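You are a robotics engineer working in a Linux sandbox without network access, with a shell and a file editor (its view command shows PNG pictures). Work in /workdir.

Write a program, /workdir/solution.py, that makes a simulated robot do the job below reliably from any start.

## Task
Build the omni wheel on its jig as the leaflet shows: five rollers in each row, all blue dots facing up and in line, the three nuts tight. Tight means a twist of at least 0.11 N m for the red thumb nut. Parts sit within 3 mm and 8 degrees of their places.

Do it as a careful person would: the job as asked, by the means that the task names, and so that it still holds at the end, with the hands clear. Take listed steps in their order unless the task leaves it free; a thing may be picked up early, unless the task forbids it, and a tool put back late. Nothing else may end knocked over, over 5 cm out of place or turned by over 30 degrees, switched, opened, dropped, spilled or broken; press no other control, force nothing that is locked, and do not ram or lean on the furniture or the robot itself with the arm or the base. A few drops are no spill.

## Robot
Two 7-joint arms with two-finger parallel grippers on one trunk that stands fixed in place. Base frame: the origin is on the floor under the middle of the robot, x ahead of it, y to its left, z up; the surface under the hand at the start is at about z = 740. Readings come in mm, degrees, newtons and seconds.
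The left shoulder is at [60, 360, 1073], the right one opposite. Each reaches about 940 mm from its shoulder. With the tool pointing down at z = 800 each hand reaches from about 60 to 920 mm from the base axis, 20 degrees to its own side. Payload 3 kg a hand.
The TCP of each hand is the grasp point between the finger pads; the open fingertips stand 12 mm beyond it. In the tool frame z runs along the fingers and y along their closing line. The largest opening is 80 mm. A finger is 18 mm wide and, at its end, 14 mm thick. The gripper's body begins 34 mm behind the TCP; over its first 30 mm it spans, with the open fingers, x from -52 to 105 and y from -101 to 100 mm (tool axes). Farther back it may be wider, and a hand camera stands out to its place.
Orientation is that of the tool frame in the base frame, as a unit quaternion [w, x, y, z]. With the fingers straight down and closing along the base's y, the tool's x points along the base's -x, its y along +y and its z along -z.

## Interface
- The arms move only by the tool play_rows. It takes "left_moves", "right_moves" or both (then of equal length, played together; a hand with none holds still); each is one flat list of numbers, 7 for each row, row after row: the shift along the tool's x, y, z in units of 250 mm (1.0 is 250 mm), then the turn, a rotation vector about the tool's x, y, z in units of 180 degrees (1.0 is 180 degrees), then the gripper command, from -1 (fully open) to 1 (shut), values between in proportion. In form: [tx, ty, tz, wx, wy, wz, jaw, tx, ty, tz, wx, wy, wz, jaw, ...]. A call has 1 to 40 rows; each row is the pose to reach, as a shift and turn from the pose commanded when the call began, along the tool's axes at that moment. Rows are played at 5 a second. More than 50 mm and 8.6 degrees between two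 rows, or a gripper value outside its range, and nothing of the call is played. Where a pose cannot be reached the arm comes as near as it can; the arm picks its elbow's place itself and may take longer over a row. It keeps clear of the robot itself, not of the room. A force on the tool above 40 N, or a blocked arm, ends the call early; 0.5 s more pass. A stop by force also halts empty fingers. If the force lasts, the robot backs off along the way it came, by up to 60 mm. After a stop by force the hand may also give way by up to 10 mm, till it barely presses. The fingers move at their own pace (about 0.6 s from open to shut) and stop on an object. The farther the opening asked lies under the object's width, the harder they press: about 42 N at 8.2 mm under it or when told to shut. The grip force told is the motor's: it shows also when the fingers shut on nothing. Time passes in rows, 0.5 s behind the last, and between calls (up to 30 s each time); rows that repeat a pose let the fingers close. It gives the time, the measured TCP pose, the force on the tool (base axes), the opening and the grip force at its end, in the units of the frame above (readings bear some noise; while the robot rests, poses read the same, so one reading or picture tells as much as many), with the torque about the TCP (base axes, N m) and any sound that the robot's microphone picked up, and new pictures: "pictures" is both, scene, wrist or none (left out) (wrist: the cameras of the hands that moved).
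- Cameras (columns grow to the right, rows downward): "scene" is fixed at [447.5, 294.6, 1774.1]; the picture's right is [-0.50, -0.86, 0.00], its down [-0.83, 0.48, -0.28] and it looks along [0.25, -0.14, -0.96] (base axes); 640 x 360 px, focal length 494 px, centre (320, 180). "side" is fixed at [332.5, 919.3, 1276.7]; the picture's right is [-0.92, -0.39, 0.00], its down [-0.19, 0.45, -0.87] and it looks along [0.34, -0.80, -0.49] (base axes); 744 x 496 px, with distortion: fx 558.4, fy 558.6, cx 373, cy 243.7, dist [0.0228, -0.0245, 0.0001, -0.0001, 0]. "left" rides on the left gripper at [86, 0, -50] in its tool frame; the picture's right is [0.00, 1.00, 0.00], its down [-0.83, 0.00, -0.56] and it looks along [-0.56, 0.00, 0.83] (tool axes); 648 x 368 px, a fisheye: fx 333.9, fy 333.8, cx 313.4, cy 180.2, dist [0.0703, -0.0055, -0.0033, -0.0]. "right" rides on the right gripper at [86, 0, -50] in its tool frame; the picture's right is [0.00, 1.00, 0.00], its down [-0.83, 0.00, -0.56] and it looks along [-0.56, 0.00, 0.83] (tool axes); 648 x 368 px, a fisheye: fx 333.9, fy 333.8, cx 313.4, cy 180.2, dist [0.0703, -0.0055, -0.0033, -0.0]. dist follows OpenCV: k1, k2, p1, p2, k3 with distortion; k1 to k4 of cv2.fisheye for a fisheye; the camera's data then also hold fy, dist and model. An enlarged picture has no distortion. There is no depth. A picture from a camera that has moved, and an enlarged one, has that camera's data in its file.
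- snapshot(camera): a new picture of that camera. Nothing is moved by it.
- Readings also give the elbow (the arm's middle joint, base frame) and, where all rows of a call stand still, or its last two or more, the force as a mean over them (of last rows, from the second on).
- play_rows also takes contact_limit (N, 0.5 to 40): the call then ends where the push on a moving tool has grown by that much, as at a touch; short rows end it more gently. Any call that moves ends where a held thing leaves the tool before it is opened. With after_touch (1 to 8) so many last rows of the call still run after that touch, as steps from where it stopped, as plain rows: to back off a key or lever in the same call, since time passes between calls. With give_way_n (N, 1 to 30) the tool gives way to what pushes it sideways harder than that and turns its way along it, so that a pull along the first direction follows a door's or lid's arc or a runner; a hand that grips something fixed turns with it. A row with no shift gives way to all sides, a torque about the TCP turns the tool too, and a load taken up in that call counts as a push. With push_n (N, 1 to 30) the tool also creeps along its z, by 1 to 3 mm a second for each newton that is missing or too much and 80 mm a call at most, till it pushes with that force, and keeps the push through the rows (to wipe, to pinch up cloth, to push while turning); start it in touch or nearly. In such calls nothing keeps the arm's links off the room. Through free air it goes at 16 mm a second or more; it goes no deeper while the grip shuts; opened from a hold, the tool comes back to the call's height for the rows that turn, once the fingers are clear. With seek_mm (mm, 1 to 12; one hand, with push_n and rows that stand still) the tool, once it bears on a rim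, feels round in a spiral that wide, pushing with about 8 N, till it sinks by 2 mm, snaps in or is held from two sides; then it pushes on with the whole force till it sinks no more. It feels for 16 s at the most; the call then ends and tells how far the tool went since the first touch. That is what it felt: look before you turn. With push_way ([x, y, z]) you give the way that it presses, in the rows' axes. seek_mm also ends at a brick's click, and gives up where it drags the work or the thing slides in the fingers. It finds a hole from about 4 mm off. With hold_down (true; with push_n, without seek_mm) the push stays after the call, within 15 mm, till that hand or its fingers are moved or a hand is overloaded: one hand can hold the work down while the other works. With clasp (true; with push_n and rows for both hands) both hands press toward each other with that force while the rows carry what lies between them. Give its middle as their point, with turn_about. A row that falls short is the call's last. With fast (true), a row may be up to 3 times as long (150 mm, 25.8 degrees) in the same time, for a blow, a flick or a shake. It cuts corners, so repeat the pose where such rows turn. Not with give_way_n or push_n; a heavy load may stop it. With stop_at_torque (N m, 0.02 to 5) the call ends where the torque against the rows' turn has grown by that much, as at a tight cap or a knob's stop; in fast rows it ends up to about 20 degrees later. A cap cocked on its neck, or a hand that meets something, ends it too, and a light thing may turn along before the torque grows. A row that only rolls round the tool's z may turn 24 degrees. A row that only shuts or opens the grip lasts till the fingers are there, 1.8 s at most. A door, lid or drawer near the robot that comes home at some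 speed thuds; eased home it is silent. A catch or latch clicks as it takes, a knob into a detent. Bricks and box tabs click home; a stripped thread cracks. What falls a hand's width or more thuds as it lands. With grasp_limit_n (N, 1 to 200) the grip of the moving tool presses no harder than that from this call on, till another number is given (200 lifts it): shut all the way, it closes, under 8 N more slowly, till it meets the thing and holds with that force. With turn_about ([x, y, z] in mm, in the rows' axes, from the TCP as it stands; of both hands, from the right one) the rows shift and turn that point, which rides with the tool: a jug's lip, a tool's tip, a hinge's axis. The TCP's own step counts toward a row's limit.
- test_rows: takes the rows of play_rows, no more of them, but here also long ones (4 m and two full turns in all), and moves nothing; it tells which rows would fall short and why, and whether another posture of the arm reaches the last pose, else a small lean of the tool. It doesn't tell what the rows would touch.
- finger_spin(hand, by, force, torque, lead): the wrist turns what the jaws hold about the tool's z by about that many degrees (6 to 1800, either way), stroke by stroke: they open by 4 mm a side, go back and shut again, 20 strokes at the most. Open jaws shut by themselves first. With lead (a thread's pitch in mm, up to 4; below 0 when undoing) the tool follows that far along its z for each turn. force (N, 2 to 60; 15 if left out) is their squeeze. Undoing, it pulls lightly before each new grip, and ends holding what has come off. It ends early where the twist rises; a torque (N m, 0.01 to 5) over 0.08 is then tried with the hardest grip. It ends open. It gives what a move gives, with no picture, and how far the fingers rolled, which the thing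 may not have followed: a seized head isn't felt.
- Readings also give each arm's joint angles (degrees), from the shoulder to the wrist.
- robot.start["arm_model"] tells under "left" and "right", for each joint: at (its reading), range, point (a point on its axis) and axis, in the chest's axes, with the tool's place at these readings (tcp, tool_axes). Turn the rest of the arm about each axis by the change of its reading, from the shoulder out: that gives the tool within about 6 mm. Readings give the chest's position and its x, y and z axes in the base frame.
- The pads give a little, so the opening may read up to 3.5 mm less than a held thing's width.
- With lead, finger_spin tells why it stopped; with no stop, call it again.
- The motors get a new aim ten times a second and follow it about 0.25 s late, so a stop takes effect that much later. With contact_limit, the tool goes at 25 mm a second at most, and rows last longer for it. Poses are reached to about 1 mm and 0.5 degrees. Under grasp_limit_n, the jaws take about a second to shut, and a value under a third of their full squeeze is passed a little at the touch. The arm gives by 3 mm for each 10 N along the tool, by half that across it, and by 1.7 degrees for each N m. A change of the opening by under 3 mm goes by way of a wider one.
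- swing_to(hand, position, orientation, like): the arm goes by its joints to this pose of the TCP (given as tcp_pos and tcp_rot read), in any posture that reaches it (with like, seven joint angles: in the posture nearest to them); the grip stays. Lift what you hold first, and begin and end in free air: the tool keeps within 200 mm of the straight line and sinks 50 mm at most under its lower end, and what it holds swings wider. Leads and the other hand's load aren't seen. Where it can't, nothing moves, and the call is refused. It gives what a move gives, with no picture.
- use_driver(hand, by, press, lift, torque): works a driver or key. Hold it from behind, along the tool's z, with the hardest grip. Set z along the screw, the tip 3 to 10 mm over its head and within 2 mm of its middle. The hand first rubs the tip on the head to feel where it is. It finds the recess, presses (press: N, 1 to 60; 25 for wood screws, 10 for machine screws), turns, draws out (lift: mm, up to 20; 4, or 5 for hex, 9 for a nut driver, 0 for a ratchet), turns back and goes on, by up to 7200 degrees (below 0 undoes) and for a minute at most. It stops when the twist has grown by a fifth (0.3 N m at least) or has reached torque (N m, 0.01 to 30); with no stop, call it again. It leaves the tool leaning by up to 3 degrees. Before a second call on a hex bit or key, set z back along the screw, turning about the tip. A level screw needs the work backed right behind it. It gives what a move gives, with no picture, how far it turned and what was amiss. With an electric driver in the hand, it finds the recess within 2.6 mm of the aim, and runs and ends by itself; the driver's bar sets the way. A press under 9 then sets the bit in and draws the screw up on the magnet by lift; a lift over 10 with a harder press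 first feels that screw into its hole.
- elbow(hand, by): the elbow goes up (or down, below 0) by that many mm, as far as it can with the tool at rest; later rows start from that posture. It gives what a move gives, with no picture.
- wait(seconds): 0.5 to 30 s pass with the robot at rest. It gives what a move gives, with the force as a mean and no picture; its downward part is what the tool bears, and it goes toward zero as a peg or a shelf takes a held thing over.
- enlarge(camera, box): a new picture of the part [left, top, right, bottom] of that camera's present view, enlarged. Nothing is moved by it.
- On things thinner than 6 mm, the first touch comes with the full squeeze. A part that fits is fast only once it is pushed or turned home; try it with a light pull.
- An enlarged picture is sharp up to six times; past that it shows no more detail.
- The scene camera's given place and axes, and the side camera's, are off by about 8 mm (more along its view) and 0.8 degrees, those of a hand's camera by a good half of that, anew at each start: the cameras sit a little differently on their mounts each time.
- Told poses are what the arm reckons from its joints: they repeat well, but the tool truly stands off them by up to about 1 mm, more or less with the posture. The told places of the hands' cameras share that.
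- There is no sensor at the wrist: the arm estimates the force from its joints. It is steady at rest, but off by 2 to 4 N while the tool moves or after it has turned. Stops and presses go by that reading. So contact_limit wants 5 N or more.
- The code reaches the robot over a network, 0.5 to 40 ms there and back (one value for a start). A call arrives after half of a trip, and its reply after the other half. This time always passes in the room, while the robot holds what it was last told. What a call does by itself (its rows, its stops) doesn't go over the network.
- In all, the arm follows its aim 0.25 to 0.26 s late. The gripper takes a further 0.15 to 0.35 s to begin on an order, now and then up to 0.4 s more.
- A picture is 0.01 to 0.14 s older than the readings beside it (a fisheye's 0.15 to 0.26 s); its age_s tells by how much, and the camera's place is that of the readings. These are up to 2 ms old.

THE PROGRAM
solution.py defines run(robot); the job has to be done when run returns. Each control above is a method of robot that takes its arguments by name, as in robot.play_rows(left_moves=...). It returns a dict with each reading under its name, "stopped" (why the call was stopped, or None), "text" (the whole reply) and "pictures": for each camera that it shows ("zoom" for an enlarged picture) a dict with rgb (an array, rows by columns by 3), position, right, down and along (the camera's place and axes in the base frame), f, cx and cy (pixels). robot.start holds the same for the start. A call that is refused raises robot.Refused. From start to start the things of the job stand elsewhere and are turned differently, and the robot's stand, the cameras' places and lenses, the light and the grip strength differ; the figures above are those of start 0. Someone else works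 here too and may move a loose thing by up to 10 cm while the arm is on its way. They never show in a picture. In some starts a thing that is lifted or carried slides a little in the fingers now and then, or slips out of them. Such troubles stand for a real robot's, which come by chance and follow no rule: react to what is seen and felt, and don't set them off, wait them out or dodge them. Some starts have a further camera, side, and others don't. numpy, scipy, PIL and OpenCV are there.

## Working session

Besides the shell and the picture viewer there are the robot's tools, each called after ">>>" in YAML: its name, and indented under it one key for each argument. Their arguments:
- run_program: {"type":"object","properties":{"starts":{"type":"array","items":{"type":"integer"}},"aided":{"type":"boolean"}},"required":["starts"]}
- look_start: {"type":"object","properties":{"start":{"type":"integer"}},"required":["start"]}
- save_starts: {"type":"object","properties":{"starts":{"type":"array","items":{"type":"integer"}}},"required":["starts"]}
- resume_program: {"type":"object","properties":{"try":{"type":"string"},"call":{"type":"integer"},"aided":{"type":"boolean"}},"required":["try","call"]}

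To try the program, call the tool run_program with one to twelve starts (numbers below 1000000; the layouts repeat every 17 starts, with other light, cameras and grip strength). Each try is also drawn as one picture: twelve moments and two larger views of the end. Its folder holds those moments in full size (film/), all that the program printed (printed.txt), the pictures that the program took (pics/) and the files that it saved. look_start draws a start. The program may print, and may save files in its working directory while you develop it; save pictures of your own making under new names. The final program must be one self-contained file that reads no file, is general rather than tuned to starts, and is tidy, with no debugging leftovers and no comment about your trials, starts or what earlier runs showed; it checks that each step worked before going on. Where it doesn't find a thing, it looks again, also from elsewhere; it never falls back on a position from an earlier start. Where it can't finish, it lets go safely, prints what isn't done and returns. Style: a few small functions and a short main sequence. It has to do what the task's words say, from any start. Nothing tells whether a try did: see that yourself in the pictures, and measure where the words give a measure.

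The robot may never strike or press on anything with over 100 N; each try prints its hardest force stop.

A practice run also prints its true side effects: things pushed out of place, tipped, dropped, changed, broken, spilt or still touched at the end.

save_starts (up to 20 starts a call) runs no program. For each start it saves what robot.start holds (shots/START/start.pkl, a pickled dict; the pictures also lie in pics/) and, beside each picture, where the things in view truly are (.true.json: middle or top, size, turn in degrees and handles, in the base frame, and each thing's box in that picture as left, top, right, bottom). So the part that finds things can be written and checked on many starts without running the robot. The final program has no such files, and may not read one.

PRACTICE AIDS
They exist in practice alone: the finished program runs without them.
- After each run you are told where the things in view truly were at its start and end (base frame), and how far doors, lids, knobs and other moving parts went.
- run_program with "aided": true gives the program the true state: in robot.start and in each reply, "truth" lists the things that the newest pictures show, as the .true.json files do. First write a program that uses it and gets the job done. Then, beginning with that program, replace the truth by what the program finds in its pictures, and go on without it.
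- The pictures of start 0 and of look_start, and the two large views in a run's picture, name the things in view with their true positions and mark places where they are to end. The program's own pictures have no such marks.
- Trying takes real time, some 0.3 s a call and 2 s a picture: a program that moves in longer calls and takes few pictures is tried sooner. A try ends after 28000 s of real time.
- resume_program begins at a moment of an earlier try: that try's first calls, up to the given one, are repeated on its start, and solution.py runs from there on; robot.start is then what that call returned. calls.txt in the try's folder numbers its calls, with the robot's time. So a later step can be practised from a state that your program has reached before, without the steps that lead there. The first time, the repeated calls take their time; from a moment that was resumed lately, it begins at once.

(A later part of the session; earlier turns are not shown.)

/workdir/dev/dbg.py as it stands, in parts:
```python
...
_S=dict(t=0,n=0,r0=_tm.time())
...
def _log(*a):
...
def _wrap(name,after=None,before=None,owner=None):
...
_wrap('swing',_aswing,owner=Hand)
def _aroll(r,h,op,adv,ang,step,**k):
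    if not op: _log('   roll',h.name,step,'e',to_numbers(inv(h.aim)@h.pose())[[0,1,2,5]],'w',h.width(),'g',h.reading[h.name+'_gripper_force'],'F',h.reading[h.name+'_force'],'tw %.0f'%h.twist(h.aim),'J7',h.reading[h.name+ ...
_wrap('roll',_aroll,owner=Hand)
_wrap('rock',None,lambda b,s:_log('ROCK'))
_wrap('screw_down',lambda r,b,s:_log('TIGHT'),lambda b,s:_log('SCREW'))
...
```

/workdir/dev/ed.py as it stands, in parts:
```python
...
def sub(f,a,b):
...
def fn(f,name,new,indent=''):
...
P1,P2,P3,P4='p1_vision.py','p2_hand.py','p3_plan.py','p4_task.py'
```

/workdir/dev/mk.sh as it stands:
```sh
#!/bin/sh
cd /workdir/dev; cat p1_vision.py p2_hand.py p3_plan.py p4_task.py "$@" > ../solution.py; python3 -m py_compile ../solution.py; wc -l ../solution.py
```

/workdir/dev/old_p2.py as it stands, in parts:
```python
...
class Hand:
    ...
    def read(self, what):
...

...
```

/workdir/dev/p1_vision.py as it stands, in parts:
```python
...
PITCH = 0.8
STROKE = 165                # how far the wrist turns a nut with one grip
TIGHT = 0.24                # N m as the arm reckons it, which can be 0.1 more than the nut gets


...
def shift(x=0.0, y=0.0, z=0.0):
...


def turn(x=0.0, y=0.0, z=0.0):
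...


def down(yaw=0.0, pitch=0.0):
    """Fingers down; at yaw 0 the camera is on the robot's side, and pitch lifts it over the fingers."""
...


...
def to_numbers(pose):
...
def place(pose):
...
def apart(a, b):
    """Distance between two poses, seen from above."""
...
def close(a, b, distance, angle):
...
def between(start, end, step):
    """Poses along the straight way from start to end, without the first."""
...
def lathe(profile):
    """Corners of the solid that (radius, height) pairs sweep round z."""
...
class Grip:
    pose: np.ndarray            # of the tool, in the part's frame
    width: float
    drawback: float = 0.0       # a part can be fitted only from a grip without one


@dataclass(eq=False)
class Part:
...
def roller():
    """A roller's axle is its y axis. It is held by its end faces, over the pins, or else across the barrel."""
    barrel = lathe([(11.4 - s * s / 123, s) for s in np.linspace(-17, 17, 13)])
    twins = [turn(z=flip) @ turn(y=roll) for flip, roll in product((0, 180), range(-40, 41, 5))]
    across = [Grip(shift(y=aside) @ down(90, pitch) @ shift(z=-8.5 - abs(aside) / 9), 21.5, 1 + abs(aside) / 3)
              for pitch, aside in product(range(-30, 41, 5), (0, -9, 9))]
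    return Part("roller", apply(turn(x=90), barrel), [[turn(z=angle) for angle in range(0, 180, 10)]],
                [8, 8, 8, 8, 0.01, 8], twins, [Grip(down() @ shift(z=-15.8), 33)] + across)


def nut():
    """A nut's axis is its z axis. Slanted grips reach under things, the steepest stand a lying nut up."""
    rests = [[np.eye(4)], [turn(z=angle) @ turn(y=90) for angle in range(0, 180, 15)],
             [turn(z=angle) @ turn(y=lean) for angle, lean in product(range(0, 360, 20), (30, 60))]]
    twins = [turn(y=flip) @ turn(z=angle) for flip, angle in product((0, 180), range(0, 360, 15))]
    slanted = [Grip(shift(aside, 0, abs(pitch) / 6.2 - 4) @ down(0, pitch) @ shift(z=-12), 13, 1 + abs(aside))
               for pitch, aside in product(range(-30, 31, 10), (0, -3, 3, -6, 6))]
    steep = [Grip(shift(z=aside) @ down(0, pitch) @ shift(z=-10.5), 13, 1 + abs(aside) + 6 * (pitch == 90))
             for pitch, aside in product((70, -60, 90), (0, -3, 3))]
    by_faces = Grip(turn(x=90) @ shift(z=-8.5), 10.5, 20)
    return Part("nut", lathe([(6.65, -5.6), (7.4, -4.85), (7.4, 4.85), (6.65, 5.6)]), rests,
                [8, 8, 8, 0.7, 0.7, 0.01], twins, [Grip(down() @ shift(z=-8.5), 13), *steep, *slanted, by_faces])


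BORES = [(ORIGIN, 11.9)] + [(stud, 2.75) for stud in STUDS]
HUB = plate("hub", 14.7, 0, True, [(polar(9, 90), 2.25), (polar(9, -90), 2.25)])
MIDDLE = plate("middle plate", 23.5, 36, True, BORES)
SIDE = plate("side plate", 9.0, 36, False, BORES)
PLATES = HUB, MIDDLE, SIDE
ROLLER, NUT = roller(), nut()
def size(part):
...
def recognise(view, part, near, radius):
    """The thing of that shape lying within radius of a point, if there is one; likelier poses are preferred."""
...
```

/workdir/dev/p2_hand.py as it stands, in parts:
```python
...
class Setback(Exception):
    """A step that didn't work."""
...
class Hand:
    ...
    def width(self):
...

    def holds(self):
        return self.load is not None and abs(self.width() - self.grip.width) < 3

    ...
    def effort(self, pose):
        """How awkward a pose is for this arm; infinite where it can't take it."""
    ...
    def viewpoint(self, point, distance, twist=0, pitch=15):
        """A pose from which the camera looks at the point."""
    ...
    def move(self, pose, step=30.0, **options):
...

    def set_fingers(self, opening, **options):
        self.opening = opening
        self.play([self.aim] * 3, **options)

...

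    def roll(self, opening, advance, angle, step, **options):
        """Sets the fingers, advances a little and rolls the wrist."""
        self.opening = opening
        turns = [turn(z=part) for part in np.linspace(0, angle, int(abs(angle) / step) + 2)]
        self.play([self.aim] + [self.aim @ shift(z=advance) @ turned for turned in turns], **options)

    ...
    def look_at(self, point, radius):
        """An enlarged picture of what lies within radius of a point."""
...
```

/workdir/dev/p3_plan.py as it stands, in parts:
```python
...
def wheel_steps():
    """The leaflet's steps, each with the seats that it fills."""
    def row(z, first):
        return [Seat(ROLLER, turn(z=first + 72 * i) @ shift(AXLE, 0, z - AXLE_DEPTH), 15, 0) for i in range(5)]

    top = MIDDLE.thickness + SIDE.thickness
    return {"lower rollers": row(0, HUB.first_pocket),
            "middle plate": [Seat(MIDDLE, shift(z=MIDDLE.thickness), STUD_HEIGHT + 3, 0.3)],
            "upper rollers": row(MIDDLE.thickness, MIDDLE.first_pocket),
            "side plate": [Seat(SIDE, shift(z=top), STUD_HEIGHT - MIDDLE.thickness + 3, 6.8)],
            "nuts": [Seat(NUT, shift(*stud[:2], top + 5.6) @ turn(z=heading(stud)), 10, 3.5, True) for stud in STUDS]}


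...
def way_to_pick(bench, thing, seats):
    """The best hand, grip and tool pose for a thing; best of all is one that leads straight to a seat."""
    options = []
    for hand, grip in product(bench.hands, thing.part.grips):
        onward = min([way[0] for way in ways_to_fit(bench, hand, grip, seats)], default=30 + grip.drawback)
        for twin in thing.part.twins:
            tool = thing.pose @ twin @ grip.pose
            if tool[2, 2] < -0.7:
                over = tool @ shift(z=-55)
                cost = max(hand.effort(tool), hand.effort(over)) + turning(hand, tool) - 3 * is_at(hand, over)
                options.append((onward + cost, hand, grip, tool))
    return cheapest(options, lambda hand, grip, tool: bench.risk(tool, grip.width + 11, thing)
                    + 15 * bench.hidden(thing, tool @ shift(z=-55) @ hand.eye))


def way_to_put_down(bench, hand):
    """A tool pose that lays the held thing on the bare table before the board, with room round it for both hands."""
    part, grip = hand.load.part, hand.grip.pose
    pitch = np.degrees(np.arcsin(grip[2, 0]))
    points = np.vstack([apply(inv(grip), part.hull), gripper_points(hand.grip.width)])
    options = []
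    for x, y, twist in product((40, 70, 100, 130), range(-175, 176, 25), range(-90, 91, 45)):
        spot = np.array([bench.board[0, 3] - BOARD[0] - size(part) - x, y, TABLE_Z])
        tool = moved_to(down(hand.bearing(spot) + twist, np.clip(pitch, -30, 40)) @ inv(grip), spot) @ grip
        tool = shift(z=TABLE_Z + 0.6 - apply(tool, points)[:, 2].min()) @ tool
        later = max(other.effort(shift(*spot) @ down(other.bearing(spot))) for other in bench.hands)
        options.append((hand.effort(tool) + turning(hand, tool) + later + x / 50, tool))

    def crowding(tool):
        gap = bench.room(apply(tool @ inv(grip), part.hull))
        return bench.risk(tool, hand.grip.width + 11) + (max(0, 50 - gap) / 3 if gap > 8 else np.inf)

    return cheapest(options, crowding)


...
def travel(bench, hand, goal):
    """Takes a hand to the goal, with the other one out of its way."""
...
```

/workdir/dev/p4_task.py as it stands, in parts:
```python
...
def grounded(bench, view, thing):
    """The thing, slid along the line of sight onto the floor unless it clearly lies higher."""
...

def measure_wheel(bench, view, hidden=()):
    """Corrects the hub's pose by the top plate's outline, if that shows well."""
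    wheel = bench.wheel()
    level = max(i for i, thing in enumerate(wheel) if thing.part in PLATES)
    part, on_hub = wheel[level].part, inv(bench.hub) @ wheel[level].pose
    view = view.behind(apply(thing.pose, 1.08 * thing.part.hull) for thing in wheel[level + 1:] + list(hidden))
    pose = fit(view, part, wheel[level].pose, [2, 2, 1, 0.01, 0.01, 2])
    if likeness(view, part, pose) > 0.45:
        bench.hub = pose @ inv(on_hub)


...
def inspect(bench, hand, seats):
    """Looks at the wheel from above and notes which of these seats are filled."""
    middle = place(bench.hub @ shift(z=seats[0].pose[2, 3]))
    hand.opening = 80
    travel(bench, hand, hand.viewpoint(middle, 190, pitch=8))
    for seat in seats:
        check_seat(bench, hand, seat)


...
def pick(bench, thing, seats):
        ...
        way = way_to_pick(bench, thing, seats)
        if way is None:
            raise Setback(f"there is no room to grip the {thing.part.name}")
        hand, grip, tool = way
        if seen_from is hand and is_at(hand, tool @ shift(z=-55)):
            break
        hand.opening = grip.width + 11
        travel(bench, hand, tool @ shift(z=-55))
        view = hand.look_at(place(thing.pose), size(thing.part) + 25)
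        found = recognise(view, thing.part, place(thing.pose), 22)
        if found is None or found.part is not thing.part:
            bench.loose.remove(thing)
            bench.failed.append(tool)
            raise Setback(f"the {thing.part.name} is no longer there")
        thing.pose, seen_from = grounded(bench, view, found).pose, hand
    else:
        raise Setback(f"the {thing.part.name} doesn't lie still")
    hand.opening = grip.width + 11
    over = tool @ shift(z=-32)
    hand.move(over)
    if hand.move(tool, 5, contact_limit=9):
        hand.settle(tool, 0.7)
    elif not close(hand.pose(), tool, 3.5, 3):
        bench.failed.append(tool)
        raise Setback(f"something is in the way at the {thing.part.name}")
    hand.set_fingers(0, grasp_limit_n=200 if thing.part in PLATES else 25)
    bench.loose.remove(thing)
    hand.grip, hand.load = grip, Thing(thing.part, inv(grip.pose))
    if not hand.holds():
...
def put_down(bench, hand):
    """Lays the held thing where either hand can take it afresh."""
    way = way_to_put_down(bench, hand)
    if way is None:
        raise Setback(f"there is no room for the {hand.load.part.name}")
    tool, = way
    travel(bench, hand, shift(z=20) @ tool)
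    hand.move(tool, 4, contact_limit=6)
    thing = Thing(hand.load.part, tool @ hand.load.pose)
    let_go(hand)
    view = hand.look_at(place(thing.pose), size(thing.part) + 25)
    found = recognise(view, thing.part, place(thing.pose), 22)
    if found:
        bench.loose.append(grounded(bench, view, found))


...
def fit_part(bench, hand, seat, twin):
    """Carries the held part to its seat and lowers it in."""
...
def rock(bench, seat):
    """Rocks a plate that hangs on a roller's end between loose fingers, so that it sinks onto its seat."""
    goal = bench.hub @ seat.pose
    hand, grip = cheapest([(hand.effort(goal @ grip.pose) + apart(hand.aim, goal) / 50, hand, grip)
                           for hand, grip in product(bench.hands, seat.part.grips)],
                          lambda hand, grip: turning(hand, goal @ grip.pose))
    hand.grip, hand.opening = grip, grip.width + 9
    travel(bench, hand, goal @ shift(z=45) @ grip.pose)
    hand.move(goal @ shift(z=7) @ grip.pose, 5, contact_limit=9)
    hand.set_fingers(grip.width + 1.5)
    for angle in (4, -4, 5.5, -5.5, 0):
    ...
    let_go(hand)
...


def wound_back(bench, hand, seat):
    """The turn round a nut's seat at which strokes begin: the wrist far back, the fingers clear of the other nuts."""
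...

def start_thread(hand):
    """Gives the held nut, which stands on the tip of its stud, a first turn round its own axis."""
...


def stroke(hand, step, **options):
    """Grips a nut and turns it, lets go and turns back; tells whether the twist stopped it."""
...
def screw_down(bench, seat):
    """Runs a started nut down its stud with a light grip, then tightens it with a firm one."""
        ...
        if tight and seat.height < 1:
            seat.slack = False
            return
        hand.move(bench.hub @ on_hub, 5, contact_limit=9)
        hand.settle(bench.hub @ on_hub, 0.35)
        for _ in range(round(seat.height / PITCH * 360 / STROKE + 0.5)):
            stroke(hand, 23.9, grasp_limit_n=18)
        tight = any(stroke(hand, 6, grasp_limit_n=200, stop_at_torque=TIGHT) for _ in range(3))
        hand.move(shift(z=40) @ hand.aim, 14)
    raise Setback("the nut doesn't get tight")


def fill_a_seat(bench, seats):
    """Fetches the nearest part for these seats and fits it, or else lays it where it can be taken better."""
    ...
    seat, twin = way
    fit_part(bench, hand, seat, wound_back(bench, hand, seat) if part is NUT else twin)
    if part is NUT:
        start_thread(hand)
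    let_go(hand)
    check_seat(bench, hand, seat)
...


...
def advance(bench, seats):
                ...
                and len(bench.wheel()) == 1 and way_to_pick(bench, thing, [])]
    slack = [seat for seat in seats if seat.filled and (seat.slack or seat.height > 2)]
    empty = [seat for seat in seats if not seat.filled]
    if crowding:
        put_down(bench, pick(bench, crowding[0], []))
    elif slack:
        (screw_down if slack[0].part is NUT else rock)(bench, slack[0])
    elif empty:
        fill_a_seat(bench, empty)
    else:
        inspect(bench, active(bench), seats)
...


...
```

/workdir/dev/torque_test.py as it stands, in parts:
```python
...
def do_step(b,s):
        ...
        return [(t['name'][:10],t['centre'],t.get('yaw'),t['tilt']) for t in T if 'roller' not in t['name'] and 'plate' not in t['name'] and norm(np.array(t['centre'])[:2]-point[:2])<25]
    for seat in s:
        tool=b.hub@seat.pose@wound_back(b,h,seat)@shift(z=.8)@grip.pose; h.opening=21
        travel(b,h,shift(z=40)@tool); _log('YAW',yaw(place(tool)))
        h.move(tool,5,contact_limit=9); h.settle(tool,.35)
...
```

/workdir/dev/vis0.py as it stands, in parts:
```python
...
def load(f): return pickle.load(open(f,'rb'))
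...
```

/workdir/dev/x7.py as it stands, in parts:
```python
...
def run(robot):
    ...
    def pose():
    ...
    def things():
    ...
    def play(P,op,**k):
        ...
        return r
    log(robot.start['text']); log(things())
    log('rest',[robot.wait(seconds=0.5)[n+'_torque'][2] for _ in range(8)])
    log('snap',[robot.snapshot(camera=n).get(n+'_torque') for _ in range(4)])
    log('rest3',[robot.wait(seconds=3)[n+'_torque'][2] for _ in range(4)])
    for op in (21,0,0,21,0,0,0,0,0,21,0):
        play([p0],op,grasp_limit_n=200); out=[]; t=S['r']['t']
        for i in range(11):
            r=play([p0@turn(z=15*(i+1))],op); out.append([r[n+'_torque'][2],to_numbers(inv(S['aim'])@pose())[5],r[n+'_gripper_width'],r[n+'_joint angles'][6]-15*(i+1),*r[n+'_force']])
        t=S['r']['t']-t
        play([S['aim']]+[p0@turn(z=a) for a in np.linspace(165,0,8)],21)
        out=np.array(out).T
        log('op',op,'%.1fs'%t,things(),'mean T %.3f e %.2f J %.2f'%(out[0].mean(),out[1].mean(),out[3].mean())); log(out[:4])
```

>>> resume_program:
  try: "018_start1"
  call: 396
  aided: true

```text
start 1: the program ran to its end; ended at 747 s after 171 calls; force stops 1, the hardest at 40 N; side effects: none; picture: runs/019_start1/film.png
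truly, at the start (base frame, mm): orange middle plate middle [747.0, 220.0, 774.0], turned -90.0 degrees; silver side plate middle [748.0, -160.0, 767.0], turned -90.0 degrees; black roller middle [387.0, 152.0, 751.0], turned 24.0 degrees; black roller middle [841.0, 204.0, 759.0], turned -108.0 degrees; black roller middle [747.0, 334.0, 759.0], turned -94.0 degrees; black roller middle [452.0, 34.0, 751.0], turned 41.0 degrees; black roller middle [697.0, 339.0, 759.0], turned -123.0 degrees; black roller middle [508.0, 196.0, 759.0], turned 67.0 degrees; black roller middle [510.0, -165.0, 759.0], turned 160.0 degrees; black roller middle [542.0, -246.0, 759.0], turned -66.0 degrees; black roller middle [792.0, 71.0, 759.0], turned 9.0 degrees; black roller middle [409.0, -174.0, 751.0], turned -92.0 degrees; red thumb nut middle [445.0, 141.0, 745.0], turned 91.0 degrees; red thumb nut middle [644.0, 114.0, 753.0], turned 155.0 degrees; red thumb nut middle [828.0, -2.0, 753.0], turned -91.0 degrees; silver wheel hub middle [674.0, 30.0, 791.0], turned -90.0 degrees
truly, at the end (base frame, mm): orange middle plate middle [675.0, 31.0, 790.0], turned -92.0 degrees; silver side plate middle [676.0, 31.0, 807.0], turned -92.0 degrees; black roller middle [714.0, 0.0, 799.0], turned 52.0 degrees; black roller middle [632.0, 3.0, 776.0], turned -56.0 degrees; black roller middle [688.0, -18.0, 776.0], turned -164.0 degrees; black roller middle [725.0, 28.0, 776.0], turned 88.0 degrees; black roller middle [661.0, 80.0, 799.0], turned -164.0 degrees; black roller middle [624.0, 33.0, 799.0], turned 88.0 degrees; black roller middle [692.0, 78.0, 776.0], turned 160.0 degrees; black roller middle [657.0, -17.0, 799.0], turned -20.0 degrees; black roller middle [635.0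, 62.0, 776.0], turned 52.0 degrees; black roller middle [718.0, 59.0, 799.0], turned -56.0 degrees; red thumb nut middle [445.0, 141.0, 745.0], turned 91.0 degrees; red thumb nut middle [455.0, -75.0, 745.0], turned 153.0 degrees; red thumb nut middle [665.0, 49.0, 817.0], turned -37.0 degrees; silver wheel hub middle [673.0, 31.0, 791.0], turned -92.0 degrees
 13.7    13.7    13.7    13.5    13.3 ]
 [ -23.3   -51.8   -80.3  -108.7  -137.2  -166.5  -193.8  -222.8  -251.6  -280.4  -309.1 ]]
op 0 9.2s REL -33 (nut [665.0, 49.0, 817.0] -35 hub [673.0, 31.0, 791.0] -92) mean T 0.027 e 0.40 J -165.66
[[  -0.09   -0.11   -0.15    0.05    0.12    0.15    0.23    0.12    0.05   -0.17    0.1 ]
 [   0.3     0.68    0.5     0.14    0.16    0.27    0.71    0.33    0.32    0.61    0.43]
 [  12.9    12.9    12.9    12.9    13.     13.7    13.3    13.     13.7    13.5    13.  ]
 [ -23.2   -51.9   -80.4  -108.4  -137.   -164.7  -194.   -222.5  -251.   -280.1  -309.1 ]]
op 0 8.3s REL -34 (nut [665.0, 49.0, 817.0] -36 hub [673.0, 31.0, 791.0] -92) mean T 0.073 e 0.49 J -165.81
[[   0.11    0.14   -0.01    0.18   -0.03    0.14   -0.08   -0.06    0.15    0.1     0.16]
 [   0.45    0.27    0.5     0.79    0.25    0.58    0.86    0.33    0.44    0.5     0.43]
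 [  13.7    13.     13.7    13.7    13.     13.7    13.7    13.     13.7    13.7    13.  ]
 [ -23.3   -51.7   -80.6  -108.9  -137.1  -165.1  -194.3  -222.4  -251.3  -280.   -309.2 ]]
op 0 8.2s REL -35 (nut [665.0, 49.0, 817.0] -37 hub [673.0, 31.0, 791.0] -92) mean T 0.025 e 0.52 J -165.62
[[  -0.11    0.01    0.12   -0.01    0.04    0.09   -0.09    0.05    0.08   -0.02    0.11]
 [   0.55    0.33    0.34    0.79    0.73    0.68    0.86    0.33    0.32    0.39    0.43]
 [  13.7    13.     13.7    13.7    13.     13.7    13.7    13.     13.7    13.7    13.  ]
 [ -23.4   -51.6   -79.4  -108.2  -136.9  -165.4  -194.2  -222.4  -251.2  -280.   -309.1 ]]
op 21 8.1s REL -35 (nut [665.0, 49.0, 817.0] -37 hub [673.0, 31.0, 791.0] -92) mean T -0.013 e 0.69 J -165.94
[[  -0.04    0.04   -0.03   -0.13   -0.03   -0.07   -0.08    0.11    0.     -0.05    0.14]
 [   0.7     0.58    0.75    0.95    0.73    0.42    0.86    0.66    0.66    0.61    0.66]
 [  20.9    20.9    20.9    20.9    20.9    20.9    20.9    20.9    20.9    20.9    20.9 ]
 [ -23.3   -51.5   -80.   -108.5  -137.3  -165.4  -194.6  -223.   -251.8  -280.4  -309.5 ]]
op 0 8.1s REL -35 (nut [665.0, 49.0, 817.0] -37 hub [673.0, 31.0, 791.0] -92) mean T -0.019 e 0.57 J -165.75
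[[   0.01   -0.19    0.      0.17   -0.08   -0.02    0.14   -0.2     0.06   -0.1     0.  ]
 [   0.66    0.33    0.5     0.87    0.41    0.58    0.71    0.66    0.66    0.39    0.54]
 [  13.7    13.     13.7    13.7    13.     13.7    13.7    13.     13.7    13.7    13.  ]
 [ -23.1   -51.2   -79.9  -108.8  -136.9  -165.5  -194.4  -223.1  -251.7  -279.9  -308.8 ]]
```

```bash
cd /workdir; cut -c1-200 runs/019_start1/printed.txt | grep -v truth | grep -v -E "^ \[ -2[23]\."
```

```text
t: 590.3
left_tcp_pos: [664.3, 49.7, 826.5]
left_tcp_rot: [-0.002, 0.244, 0.97, 0.001]
left_force: [-0.4, -0.1, 0.2]
left_torque: [0.11, -0.03, 0.02]
left_gripper_width: 20.8
left_gripper_force: 0.0
left_joint angles: [16.9, 41.7, 11.7, 95.6, -11.2, 44.1, 5.7]
left_elbow: [314.0, 265.0, 1255.1]
right_tcp_pos: [350.1, -420.1, 1011.9]
right_tcp_rot: [0.001, -0.002, 1.0, -0.001]
right_force: [2.0, -0.8, 2.0]
right_torque: [0.14, 0.37, -0.16]
right_gripper_width: 22.1
right_gripper_force: 0.0
right_joint angles: [-11.5, -43.8, -0.2, 166.7, -0.3, 57.1, -11.7]
right_elbow: [-96.1, -329.0, 1358.0]
left joints allow a turn about the tool's z of: [240.0, -150.0]
chest position: [0.1, 0.1, 1073.1]
chest axes: [[1.0, 0.0, 0.0001], [0.0, 1.0, -0.0001], [-0.0001, 0.0001, 1.0]]
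stops so far: 1, the hardest at 40 N
REL -25 (nut [664.0, 49.0, 818.0] -24 hub [673.0, 31.0, 791.0] -89)
rest [-0.04, -0.05, -0.04, -0.03, -0.06, -0.04, -0.03, 0.0]
snap [None, None, None, None]
rest3 [0.01, -0.08, -0.1, -0.11]
op 21 8.2s REL -25 (nut [664.0, 49.0, 818.0] -24 hub [673.0, 31.0, 791.0] -89) mean T 0.025 e 0.68 J -165.93
[[   0.02   -0.19   -0.04    0.      0.04   -0.07    0.13    0.11   -0.01    0.01    0.28]
 [   0.81    0.43    0.75    0.79    0.66    0.42    0.6     0.8     0.55    0.73    0.9 ]
 [  20.8    20.8    20.8    20.8    20.8    20.8    20.8    20.8    20.8    20.8    20.8 ]
op 0 8.1s REL 172 (nut [664.0, 49.0, 818.0] 173 hub [673.0, 31.0, 791.0] -89) mean T -0.030 e 0.55 J -165.62
[[   0.02   -0.06   -0.01   -0.25   -0.03   -0.07    0.09    0.03    0.03    0.01   -0.09]
 [   0.3     0.58    0.25    0.63    0.57    0.58    0.71    0.55    0.66    0.62    0.66]
 [  13.7    13.7    13.7    13.7    13.7    13.7    13.7    13.7    13.7    13.7    13.7 ]
op 0 8.3s REL 8 (nut [664.0, 49.0, 817.0] 9 hub [673.0, 31.0, 791.0] -89) mean T -0.015 e 0.42 J -166.20
[[  -0.16   -0.06    0.07    0.      0.01   -0.11    0.      0.08    0.01   -0.04    0.03]
 [   0.3     0.43    0.34    0.3     0.25    0.68    0.6     0.33    0.44    0.62    0.31]
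 [  12.9    12.9    12.9    12.9    12.9    12.9    12.9    12.9    12.9    12.9    12.9 ]
op 21 8.5s REL 8 (nut [664.0, 49.0, 817.0] 9 hub [673.0, 31.0, 791.0] -89) mean T 0.002 e 0.64 J -166.23
[[   0.01   -0.16    0.07    0.01   -0.01    0.06    0.01    0.03    0.04    0.01   -0.05]
 [   0.92    0.74    0.75    0.63    0.73    0.32    0.6     0.66    0.55    0.61    0.54]
 [  20.9    20.9    20.9    20.9    20.9    20.9    20.9    20.9    20.9    20.9    20.9 ]
op 0 8.1s REL -161 (nut [664.0, 49.0, 817.0] -159 hub [673.0, 31.0, 791.0] -88) mean T 0.010 e 0.54 J -165.89
[[  -0.06   -0.03    0.17    0.04   -0.06    0.02   -0.03   -0.04   -0.01    0.04    0.07]
 [   0.3     0.58    0.34    0.63    0.32    0.68    0.75    0.44    0.66    0.61    0.66]
 [  13.7    13.5    13.5    13.7    13.7    13.7    13.7    13.5    13.5    13.5    13.5 ]
op 0 9.1s REL 44 (nut [664.0, 49.0, 817.0] 45 hub [673.0, 31.0, 791.0] -89) mean T -0.053 e 0.55 J -165.95
[[  -0.15   -0.04   -0.06   -0.04   -0.17   -0.1     0.04   -0.03    0.05    0.05   -0.13]
 [   0.19    0.33    0.5     0.46    0.25    0.84    0.6     0.8     0.78    0.62    0.66]
 [  13.7    13.7    13.7    13.7    13.7    13.7    13.7    13.7    13.7    13.5    13.3 ]
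op 0 9.2s REL -33 (nut [665.0, 49.0, 817.0] -35 hub [673.0, 31.0, 791.0] -92) mean T 0.027 e 0.40 J -165.66
[[  -0.09   -0.11   -0.15    0.05    0.12    0.15    0.23    0.12    0.05   -0.17    0.1 ]
 [   0.3     0.68    0.5     0.14    0.16    0.27    0.71    0.33    0.32    0.61    0.43]
 [  12.9    12.9    12.9    12.9    13.     13.7    13.3    13.     13.7    13.5    13.  ]
op 0 8.3s REL -34 (nut [665.0, 49.0, 817.0] -36 hub [673.0, 31.0, 791.0] -92) mean T 0.073 e 0.49 J -165.81
[[   0.11    0.14   -0.01    0.18   -0.03    0.14   -0.08   -0.06    0.15    0.1     0.16]
 [   0.45    0.27    0.5     0.79    0.25    0.58    0.86    0.33    0.44    0.5     0.43]
 [  13.7    13.     13.7    13.7    13.     13.7    13.7    13.     13.7    13.7    13.  ]
op 0 8.2s REL -35 (nut [665.0, 49.0, 817.0] -37 hub [673.0, 31.0, 791.0] -92) mean T 0.025 e 0.52 J -165.62
[[  -0.11    0.01    0.12   -0.01    0.04    0.09   -0.09    0.05    0.08   -0.02    0.11]
 [   0.55    0.33    0.34    0.79    0.73    0.68    0.86    0.33    0.32    0.39    0.43]
 [  13.7    13.     13.7    13.7    13.     13.7    13.7    13.     13.7    13.7    13.  ]
op 21 8.1s REL -35 (nut [665.0, 49.0, 817.0] -37 hub [673.0, 31.0, 791.0] -92) mean T -0.013 e 0.69 J -165.94
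[[  -0.04    0.04   -0.03   -0.13   -0.03   -0.07   -0.08    0.11    0.     -0.05    0.14]
 [   0.7     0.58    0.75    0.95    0.73    0.42    0.86    0.66    0.66    0.61    0.66]
 [  20.9    20.9    20.9    20.9    20.9    20.9    20.9    20.9    20.9    20.9    20.9 ]
op 0 8.1s REL -35 (nut [665.0, 49.0, 817.0] -37 hub [673.0, 31.0, 791.0] -92) mean T -0.019 e 0.57 J -165.75
[[   0.01   -0.19    0.      0.17   -0.08   -0.02    0.14   -0.2     0.06   -0.1     0.  ]
 [   0.66    0.33    0.5     0.87    0.41    0.58    0.71    0.66    0.66    0.39    0.54]
 [  13.7    13.     13.7    13.7    13.     13.7    13.7    13.     13.7    13.7    13.  ]
```

```bash
cd /workdir; python3 - <<'E'
s=open('dev/x7.py').read()
s=s[:s.index("    log(robot.start['text'])")]+'''    log(things())
    def spin():
        play([p0]+[p0@turn(z=a) for a in np.linspace(0,165,8)],0,grasp_limit_n=200)
        play([S['aim']]+[p0@turn(z=a) for a in np.linspace(165,0,8)],21); log(things())
    for i in range(6): spin()
    for step,lim in ((1,200),(2.5,200),(1.5,15)):
        top=shift(z=2)@p0; play([top]*3,21); play([top]*3,0,grasp_limit_n=lim); out=[]
        for i in range(int(13/step)):
            r=play([shift(z=-step*i)@top],0); out.append([step*i,top[2,3]-pose()[2,3],r[n+'_force'][2],r[n+'_gripper_width'],r[n+'_gripper_force']])
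            if r[n+'_force'][2]>33: break
        play([S['aim']]*2,21); log(step,lim); log(np.array(out).T)
    play([p0]*3,21)
    for op in (21,0,21,0):
        A=[]
        for k in range(2):
            play([p0],op,grasp_limit_n=200); out=[]
            for i in range(24):
                r=play([p0@turn(z=7.5*(i+1))],op); out.append([r[n+'_torque'][2],to_numbers(inv(S['aim'])@pose())[5],r[n+'_gripper_width']])
            play([S['aim']]+[p0@turn(z=a) for a in np.linspace(180,0,9)[1:]],21); A.append(out)
        log(op,things()); log(np.array(A).reshape(8,6,3).mean(0).T)
'''
open('dev/x8.py','w').write(s.replace("np.linspace(180,0,9)[1:]","np.linspace(180,1,9)[1:]"))
E
cat dev/p1_vision.py dev/x8.py > solution.py
```

```text
(no output)
```

>>> resume_program:
  try: "018_start1"
  call: 396
  aided: true

```text
start 1: the program ran to its end; ended at 831 s after 267 calls; force stops 0; side effects: none; picture: runs/020_start1/film.png
truly, at the start (base frame, mm): orange middle plate middle [747.0, 220.0, 774.0], turned -90.0 degrees; silver side plate middle [748.0, -160.0, 767.0], turned -90.0 degrees; black roller middle [387.0, 152.0, 751.0], turned 24.0 degrees; black roller middle [841.0, 204.0, 759.0], turned -108.0 degrees; black roller middle [747.0, 334.0, 759.0], turned -94.0 degrees; black roller middle [452.0, 34.0, 751.0], turned 41.0 degrees; black roller middle [697.0, 339.0, 759.0], turned -123.0 degrees; black roller middle [508.0, 196.0, 759.0], turned 67.0 degrees; black roller middle [510.0, -165.0, 759.0], turned 160.0 degrees; black roller middle [542.0, -246.0, 759.0], turned -66.0 degrees; black roller middle [792.0, 71.0, 759.0], turned 9.0 degrees; black roller middle [409.0, -174.0, 751.0], turned -92.0 degrees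; red thumb nut middle [445.0, 141.0, 745.0], turned 91.0 degrees; red thumb nut middle [644.0, 114.0, 753.0], turned 155.0 degrees; red thumb nut middle [828.0, -2.0, 753.0], turned -91.0 degrees; silver wheel hub middle [674.0, 30.0, 791.0], turned -90.0 degrees
truly, at the end (base frame, mm): orange middle plate middle [674.0, 31.0, 790.0], turned -92.0 degrees; silver side plate middle [676.0, 31.0, 807.0], turned -92.0 degrees; black roller middle [714.0, -1.0, 799.0], turned 52.0 degrees; black roller middle [632.0, 2.0, 776.0], turned -56.0 degrees; black roller middle [688.0, -19.0, 776.0], turned -164.0 degrees; black roller middle [725.0, 28.0, 776.0], turned 88.0 degrees; black roller middle [660.0, 80.0, 799.0], turned -164.0 degrees; black roller middle [624.0, 33.0, 799.0], turned 88.0 degrees; black roller middle [692.0, 78.0, 776.0], turned 160.0 degrees; black roller middle [657.0, -17.0, 799.0], turned -20.0 degrees; black roller middle [635.0, 62.0, 776.0], turned 52.0 degrees; black roller middle [717.0, 59.0, 799.0], turned -56.0 degrees; red thumb nut middle [445.0, 141.0, 745.0], turned 91.0 degrees; red thumb nut middle [455.0, -75.0, 745.0], turned 153.0 degrees; red thumb nut middle [665.0, 49.0, 817.0], turned -41.0 degrees; silver wheel hub middle [673.0, 30.0, 791.0], turned -92.0 degrees
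REL -25 (nut [664.0, 49.0, 818.0] -24 hub [673.0, 31.0, 791.0] -89)
REL 170 (nut [664.0, 49.0, 818.0] 171 hub [673.0, 31.0, 791.0] -89)
REL 6 (nut [664.0, 49.0, 817.0] 7 hub [673.0, 31.0, 791.0] -89)
REL -163 (nut [664.0, 49.0, 817.0] -162 hub [673.0, 31.0, 791.0] -89)
REL 33 (nut [664.0, 49.0, 817.0] 34 hub [673.0, 31.0, 791.0] -89)
REL -30 (nut [665.0, 49.0, 817.0] -32 hub [673.0, 30.0, 791.0] -92)
REL -32 (nut [665.0, 49.0, 817.0] -34 hub [673.0, 31.0, 791.0] -92)
1 200
[[ 0.   1.   2.   3.   4.   5.   6.   7.   8.   9.  10.  11.  12. ]
 [ 0.2  0.2  0.2  0.2  0.3  0.3  0.3  0.5  1.5  1.5  2.2  3.6  4.2]
 [ 0.   2.1  4.4  6.2  8.3 10.1 12.  13.5 13.6 13.9 14.3 14.8 15.3]
 [13.7 13.7 13.7 13.7 13.7 13.7 13.7 13.7 13.7 13.7 13.7 13.7 13.7]
 [25.1 24.6 24.8 24.5 25.3 25.2 25.3 25.2 24.3 25.3 24.4 24.7 25.7]]
2.5 200
[[ 0.   2.5  5.   7.5 10. ]
 [ 0.   0.   0.   0.1  2.3]
 [-0.4  5.2  8.9 12.5 13.5]
 [13.7 13.7 13.7 13.7 13.7]
 [25.1 25.1 25.3 24.9 24.6]]
1.5 15
[[ 0.   1.5  3.   4.5  6.   7.5  9.  10.5]
 [ 0.4  0.4  0.4  0.6  1.5  3.2  3.8  4.4]
 [-0.3  2.1  5.9  7.6  8.2  8.5  8.7 10.7]
 [13.9 13.9 13.9 13.9 13.9 13.9 14.  14. ]
 [14.  14.3 14.2 14.4 14.4 14.9 14.2 14.4]]
21 REL -32 (nut [665.0, 49.0, 817.0] -34 hub [673.0, 30.0, 791.0] -92)
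[[ 0.01  0.   -0.   -0.02  0.03 -0.  ]
 [ 0.47  0.58  0.6   0.52  0.56  0.47]
 [20.9  20.9  20.9  20.9  20.9  20.9 ]]
0 REL -36 (nut [665.0, 49.0, 817.0] -38 hub [673.0, 30.0, 791.0] -92)
[[-0.    0.01 -0.01  0.1   0.16  0.07]
 [ 0.39  0.51  0.53  0.27  0.28  0.34]
 [13.7  13.6  13.16 13.   13.25 13.65]]
21 REL -36 (nut [665.0, 49.0, 817.0] -38 hub [673.0, 30.0, 791.0] -92)
[[-0.02  0.01  0.   -0.04 -0.03 -0.03]
 [ 0.61  0.66  0.59  0.62  0.53  0.54]
 [21.4  21.4  21.4  21.4  21.4  21.4 ]]
0 REL -39 (nut [665.0, 49.0, 817.0] -41 hub [673.0, 30.0, 791.0] -92)
[[ 0.07  0.01 -0.01  0.    0.17  0.06]
 [ 0.35  0.43  0.52  0.36  0.14  0.25]
 [13.7  13.7  13.35 13.   13.02 13.45]]
```

```bash
cd /workdir/dev; cat ed.py; mkdir -p bak2; cp p?_*.py bak2/; python3 - <<'E'
from ed import *
sub(P1,'''TIGHT = 0.24                # N m as the arm reckons it, which can be 0.1 more than the nut gets
''','''TIGHT = 0.11                # N m
LEVER = 0.006               # N m that a nut gets, for each newton of squeeze, when the fingers slide round it
''')
sub(P1,'''    drawback: float = 0.0       # a part can be fitted only from a grip without one
''','''    drawback: float = 0.0       # a part can be fitted only from a grip without one
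    pitch: float = 0.0          # of the tool, when it lays the part down
''')
sub(P1,'''21.5, 1 + abs(aside) / 3)
''','''21.5, 1 + abs(aside) / 3, pitch)
''')
fn(P1,'nut','''def nut():
    """A nut's axis is its z axis. Slanted grips reach under things, steep ones stand it up, others topple it."""
    def slant(pitch, aside=0):
        return shift(aside, 0, abs(pitch) / 6.2 - 4) @ down(0, pitch) @ shift(z=-12)

    rests = [[np.eye(4)], [turn(z=angle) @ turn(y=90) for angle in range(0, 180, 15)],
             [turn(z=angle) @ turn(y=lean) for angle, lean in product(range(0, 360, 20), (30, 60))]]
    twins = [turn(y=flip) @ turn(z=angle) for flip, angle in product((0, 180), range(0, 360, 15))]
    slanted = [Grip(slant(pitch, aside), 13, 1 + abs(aside), pitch)
               for pitch, aside in product(range(-30, 31, 10), (0, -3, 3, -6, 6))]
    steep = [Grip(shift(z=aside) @ down(0, pitch) @ shift(z=-10.5), 13, drawback + abs(aside), np.clip(pitch, -30, 40))
             for (pitch, drawback), aside in product(((70, 1), (-60, 1), (90, 7)), (0, -3, 3))]
    toppling = [Grip(turn(y=180) @ slant(pitch), 13, 1, 10 - pitch) for pitch in (-30, 40)]
    by_faces = [Grip(turn(x=side) @ shift(z=-8.5), 10.5, 20) for side in (-90, 90)]
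    return Part("nut", lathe([(6.65, -5.6), (7.4, -4.85), (7.4, 4.85), (6.65, 5.6)]), rests, [8, 8, 8, 0.7, 0.7, 0.01],
                twins, [Grip(down() @ shift(z=-8.5), 13), *steep, *slanted, *toppling, *by_faces])
''')
sub(P2,'''    def holds(self):
''','''    def squeeze(self):
        return self.reading[f"{self.name}_gripper_force"]

    def holds(self):
''')
sub(P2,'''    def set_fingers(self, opening, **options):
''','''    def approach(self, pose, limit=9):
        """Moves to the pose, the last bit slowly, unless a touch stops the hand before."""
        way = between(self.aim, pose, 1.2)
        return self.play(way[-5::-4][::-1] + way[-4:] + [pose], contact_limit=limit)

    def set_fingers(self, opening, **options):
''')
sub(P2,'''    def roll(self, opening, advance, angle, step, **options):''','''    def roll(self, opening, advance, angle, **options):''')
sub(P2,'''int(abs(angle) / step) + 2)]''','''int(abs(angle) / 23.9) + 2)]''')
sub(P3,'''10, 3.5, True) for stud''','''10, 2, True) for stud''')
sub(P3,'''                options.append((onward + cost, hand, grip, tool))''','''                options.append((onward + cost + 100 * (twin[2, 2] < 0), hand, grip, tool))''')
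sub(P3,'''    pitch = np.degrees(np.arcsin(grip[2, 0]))
''','')
sub(P3,'''np.clip(pitch, -30, 40)) @ inv(grip)''','''hand.grip.pitch) @ inv(grip)''')
sub(P4,'''def measure_wheel(''','''def look_again(bench, hand, thing):
    """Corrects the pose of a thing under the hand, and tells whether it is there. A nut's ends aren't mixed up."""
    view = hand.look_at(place(thing.pose), size(thing.part) + 25)
    found = recognise(view, thing.part, place(thing.pose), 22)
    if found is None or found.part is not thing.part:
        return False
    pose = grounded(bench, view, found).pose
    thing.pose = pose @ turn(y=180 * (pose[:3, 2] @ thing.pose[:3, 2] < 0))
    return True


def measure_wheel(''')
sub(P4,'''    travel(bench, hand, hand.viewpoint(middle, 190, pitch=8))
''','''    travel(bench, hand, hand.viewpoint(middle, 190, pitch=8))
    if seats[0].part not in PLATES:
        measure_wheel(bench, hand.look_at(middle, 72))
''')
sub(P4,'''        view = hand.look_at(place(thing.pose), size(thing.part) + 25)
        found = recognise(view, thing.part, place(thing.pose), 22)
        if found is None or found.part is not thing.part:
            bench.loose''','''        if not look_again(bench, hand, thing):
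            bench.loose''')
sub(P4,'''        thing.pose, seen_from = grounded(bench, view, found).pose, hand
''','''        seen_from = hand
''')
sub(P4,'''    if hand.move(tool, 5, contact_limit=9):''','''    if hand.approach(tool):''')
sub(P4,'''    hand.move(tool, 4, contact_limit=6)
''','''    hand.approach(tool, 6)
''')
sub(P4,'''    view = hand.look_at(place(thing.pose), size(thing.part) + 25)
    found = recognise(view, thing.part, place(thing.pose), 22)
    if found:
        bench.loose.append(grounded(bench, view, found))
''','''    if look_again(bench, hand, thing):
        bench.loose.append(thing)
''')
sub(P4,'''hand.move(goal @ shift(z=7) @ grip.pose, 5, contact_limit=9)''','''hand.approach(goal @ shift(z=7) @ grip.pose)''')
fn(P4,'start_thread','''def start_thread(hand, goal):
    """Gives the held nut a first turn on the tip of its stud. One that slid over the thread is to be turned over."""
    if hand.pose()[2, 3] - goal[2, 3] < 3.2:
        hand.load.pose = hand.load.pose @ turn(y=180)
        hand.move(shift(z=45) @ hand.aim, 5)
        raise Setback("the nut doesn't take the thread from this end")
    axis = shift(*place(hand.load.pose))
    hand.play([hand.aim @ axis @ shift(z=PITCH * angle / 360) @ turn(z=angle) @ inv(axis)
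               for angle in range(0, STROKE, 8)])
''')
fn(P4,'stroke','''def stroke(hand, squeeze, stages):
    """Grips a nut, turns it in stages, lets go and turns back; gives the twist that the nut has withstood.

    The opening ripples with the nut's eight corners once the nut stands still and the fingers slide round it.
    """
    start, step = hand.aim, STROKE / stages
    hand.roll(0, 0.6, step, grasp_limit_n=squeeze)
    widths = [hand.width()]
    while len(widths) < stages:
        hand.play([hand.aim @ turn(z=step)])
        widths.append(hand.width())
    ripple = 2 * abs(np.mean((widths - np.mean(widths)) * np.exp(8j * np.radians(step) * np.arange(stages))))
    twist = LEVER * hand.squeeze() if ripple > 0.22 and np.ptp(widths) < 1.5 else 0.0
    hand.roll(NUT.grips[0].width + 8, -0.6, -to_numbers(inv(start) @ hand.aim)[5])
    if not close(hand.aim, start, 0.01, 0.01):
        hand.move(start)
    return twist
''')
sub(P4,'''            seat.slack = False
''','''            seat.slack = not all(other.filled for other in bench.seats)     # later nuts ease it a little
''')
sub(P4,'''        hand.move(bench.hub @ on_hub, 5, contact_limit=9)
''','''        hand.approach(bench.hub @ on_hub)
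''')
sub(P4,'''        for _ in range(round(seat.height / PITCH * 360 / STROKE + 0.5)):
            stroke(hand, 23.9, grasp_limit_n=18)
        tight = any(stroke(hand, 6, grasp_limit_n=200, stop_at_torque=TIGHT) for _ in range(3))
''','''        for _ in range(round(seat.height / PITCH * 360 / STROKE + 0.8) if seat.height > 1 else 0):
            stroke(hand, 18, 1)
        tight = any(stroke(hand, 35, 11) > TIGHT for _ in range(3))
''')
sub(P4,'''    fit_part(bench, hand, seat, wound_back(bench, hand, seat) if part is NUT else twin)
    if part is NUT:
        start_thread(hand)
''','''    goal = fit_part(bench, hand, seat, wound_back(bench, hand, seat) if part is NUT else twin)
    if part is NUT:
        start_thread(hand, goal)
''')
sub(P4,'''    slack = [seat for seat in seats if seat.filled and (seat.slack or seat.height > 2)]
    empty = [seat for seat in seats if not seat.filled]
''','''    high = [seat for seat in seats if seat.filled and seat.height > 2]
    empty = [seat for seat in seats if not seat.filled]
    slack = [seat for seat in seats if seat.slack]
''')
sub(P4,'''    elif slack:
        (screw_down if slack[0].part is NUT else rock)(bench, slack[0])
    elif empty:
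        fill_a_seat(bench, empty)
''','''    elif high:
        (screw_down if high[0].part is NUT else rock)(bench, high[0])
    elif empty:
        fill_a_seat(bench, empty)
    elif slack:
        screw_down(bench, slack[0])
''')
s=open('dbg.py').read()
a=s.index('def _aroll'); b=s.index("_wrap('rock'")
s=s[:a]+'''_W=[]
_wrap('width',lambda w,h:_W.append(w) if _S.get('tt')!=h.reading['t'] and not _S.update(tt=h.reading['t']) else 0,owner=Hand)
_wrap('squeeze',lambda g,h:_S.update(g=g,F=h.reading[h.name+'_force'],e=to_numbers(inv(h.aim)@h.pose())[:3]),owner=Hand)
_wrap('stroke',lambda r,h,sq,n:_log('   stroke',h.name,'%.2f'%r,'g',_S['g'],_W[:-1],'e',_S['e'],'F',_S['F']),lambda *a:_W.clear())
'''+s[b:]
open('dbg.py','w').write(s)
s=open('torque_test.py').read()
s=s.replace('60,8,','60,').replace('-60,23','-60').replace("    for seat in s:\n","    for seat in s:\n        h=min(b.hands,key=lambda h:h.effort(b.hub@seat.pose@wound_back(b,h,seat)@grip.pose@turn(z=90))+apart(h.aim,b.hub)/100)\n")
open('torque_test.py','w').write(s)
E
./mk.sh dbg.py torque_test.py; cat t_plan.py; cat load.py | head -60
```

```text
import re
def sub(f,a,b):
    s=open(f).read(); assert s.count(a)==1,(f,a,s.count(a)); open(f,'w').write(s.replace(a,b))
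def fn(f,name,new,indent=''):
    L=open(f).read().split('\n'); i,=[k for k,l in enumerate(L) if l.startswith(indent+'def '+name+'(')]
    j=i+1
    while j<len(L) and (not L[j].strip() or L[j].startswith(indent+' ')): j+=1
    while not L[j-1].strip(): j-=1
    open(f,'w').write('\n'.join(L[:i]+new.strip('\n').split('\n')+L[j:]))
P1,P2,P3,P4='p1_vision.py','p2_hand.py','p3_plan.py','p4_task.py'
1374 ../solution.py
exec(open('/workdir/dev/load.py').read())
# dry run of the planner on the true layouts
for s in map(int,sys.argv[1:]) if sys.argv[1:] else range(17):
    t0=time.time()
    robot=types.SimpleNamespace(start=pickle.load(open(f'/workdir/shots/{s}/start.pkl','rb')))
    hands=[Hand(robot,'right'),Hand(robot,'left')]; steps=wheel_steps(); T=truth(s)
    for h in hands: h.aim=h.home
    c=[t for t in T if 'hub' in t['name']][0]['centre']
    b=Bench(hands,shift(c[0]+1,c[1],778.6),sum(steps.values(),[]))
    for t in T:
        c=t['centre']
        if 'roller' in t['name']: b.loose.append(Thing(ROLLER,shift(*c)@turn(z=t['yaw']-90)))
        if 'nut' in t['name']: b.loose.append(Thing(NUT,shift(*c)@(shift(z=.6) if t['tilt']==0 else shift(z=.3)@turn(z=t['yaw']+90)@turn(y=90))))
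        if 'middle' in t['name']: b.loose.append(Thing(MIDDLE,shift(*c[:2],785.5)))
        if 'side' in t['name']: b.loose.append(Thing(SIDE,shift(c[0]-1,c[1],771)))
    out=[]; rows=0
    def take(th,seats):
        global rows
        hand,grip,tool=way_to_pick(b,th,seats); r=b.risk(tool,grip.width+11,th); lean=angle_between(tool[:3,2],[0,0,-1])
        rows+=len(route(b,hand,tool@shift(z=-55),48))
        b.loose.remove(th); hand.grip=grip; hand.load=Thing(th.part,inv(grip.pose)); hand.aim=tool@shift(z=-32)
        if th.part in PLATES: b.posts.append((place(th.pose),31,-th.part.thickness))
        tag=hand.name[0].upper()+th.part.name[0]+(f'g{th.part.grips.index(grip)}' if grip.drawback else '')+(f'/{lean:.0f}' if lean>1 else '')+(f'!{r:.0f}' if r>3 else '')
        way=cheapest(ways_to_fit(b,hand,grip,seats),lambda seat,twin:turning(hand,b.hub@seat.pose@twin@grip.pose))
        if way is None:
            g,=way_to_put_down(b,hand); p=g@inv(grip.pose); tag+=f'({th.pose[0,3]:.0f},{th.pose[1,3]:.0f})>({p[0,3]:.0f},{p[1,3]:.0f})'
            if th.part is NUT: p=shift(*p[:2,3],745.6)
            b.loose.append(Thing(th.part,p)); g=shift(z=40)@g
        else: g=shift(z=47)@b.hub@way[0].pose@way[1]@grip.pose
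        R=route(b,hand,g,28); rows+=len(R)
        if max(hand.posture(p)[0] for p in R)>717: tag+='[far]'
        if way: way[0].filled=True
        hand.aim=g; hand.load=None; out.append(tag)
    for th in [t for t in b.loose if t.part is NUT and apart(t.pose,b.hub)<122]:
        if way_to_pick(b,th,[]): take(th,[])
        else: out.append('NOWAY-nut')
    for name,seats in steps.items():
        for _ in range(12):
            op=[x for x in seats if not x.filled]
            if not op: break
            ths=sorted((t for t in b.loose if t.part is op[0].part),key=lambda t:apart(t.pose,b.hub@shift(60)))
            th=next((t for t in ths if way_to_pick(b,t,op)),None)
            if th is None: out.append('STUCK'+str([P5(t.pose) for t in ths])); break
            take(th,op)
    print(s,' '.join(out),'rows',rows,'%.0fs'%(time.time()-t0))
for _f in ('p1_vision','p2_hand','p3_plan','p4_task'): exec(compile(open(f'/workdir/dev/{_f}.py').read(),_f,'exec'))
import pickle,json,glob,sys,time,types
np.set_printoptions(suppress=True,linewidth=200,precision=2)
PART={p.name:p for p in (HUB,MIDDLE,SIDE,ROLLER,NUT)}
def truth(s):
    T={}
    for f in glob.glob(f'/workdir/shots/{s%17}/pics/*.true.json'):
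        for t in json.load(open(f))['things']: T[(t['name'],tuple(t['centre']))]=t
    return list(T.values())
def lv(run,i):
    d=pickle.load(open(f'/workdir/runs/{run}/v{i:03d}.pkl','rb')); p=dict(d['pic'],rgb=cv2.imread(f'/workdir/runs/{run}/v{i:03d}.png')[:,:,::-1])
    v=View(p,d['camera']).behind(apply(d['tool'],h) for h in finger_hulls(d['w'])); v.tool=d['tool']; v.w=d['w']; return v
def notes(run):
    out=[]
    with open(f'/workdir/runs/{run}/notes.pkl','rb') as f:
        while True:
            try: out.append(pickle.load(f))
            except EOFError: return out
def draw(v,items,k=1):
    im=cv2.resize(np.ascontiguousarray(v.picture['rgb'][:,:,::-1]),None,fx=k,fy=k,interpolation=cv2.INTER_CUBIC)
    for part,pose in items:
        P=apply(pose,outline(v,part,pose))[:,0]
        for u,s in zip(v.project(P),v.sees(P)):
            if np.all(np.abs(u)<5000): cv2.circle(im,tuple(int(x) for x in np.round(((u+.5)*k-.5)*16)),18,(0,255,0) if s else (255,0,255),-1,cv2.LINE_AA,4)
    return im
def sheet(ims,name='/tmp/a.png',cols=4,size=400):
    T=[]
    for im in ims:
        k=size/max(im.shape[:2]); im=cv2.resize(im,None,fx=k,fy=k,interpolation=cv2.INTER_AREA); t=np.zeros((size,size,3),np.uint8); t[:im.shape[0],:im.shape[1]]=im[:size,:size]; T.append(t)
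    cols=min(cols,len(T)); T+=[T[0]*0]*(-len(T)%cols)
    cv2.imwrite(name,np.vstack([np.hstack(T[i:i+cols]) for i in range(0,len(T),cols)]))
def P5(p): return np.r_[place(p),heading(p[:3,1])-90,angle_between(p[:3,2],[0,0,1])].round(1)
def bench_from(run,name):
    s=pickle.load(open(f'/workdir/runs/{run}/{name}.state','rb')); n=int(run.split('start')[1])%17
    robot=types.SimpleNamespace(start=pickle.load(open(f'/workdir/shots/{n}/start.pkl','rb')))
    hands=[Hand(robot,'right'),Hand(robot,'left')]; steps=wheel_steps()
    for h in hands:
        for k in ('offset','mount','eye','aim','opening','shoulder'): setattr(h,k,s['hands'][h.name][k])
    b=Bench(hands,s['hub'],sum(steps.values(),[])); b.posts=s['posts']; b.loose=[Thing(PART[n],p) for n,p in s['loose']]
    for x,f in zip(b.seats,s['filled']): x.filled=f
    return b,steps
```

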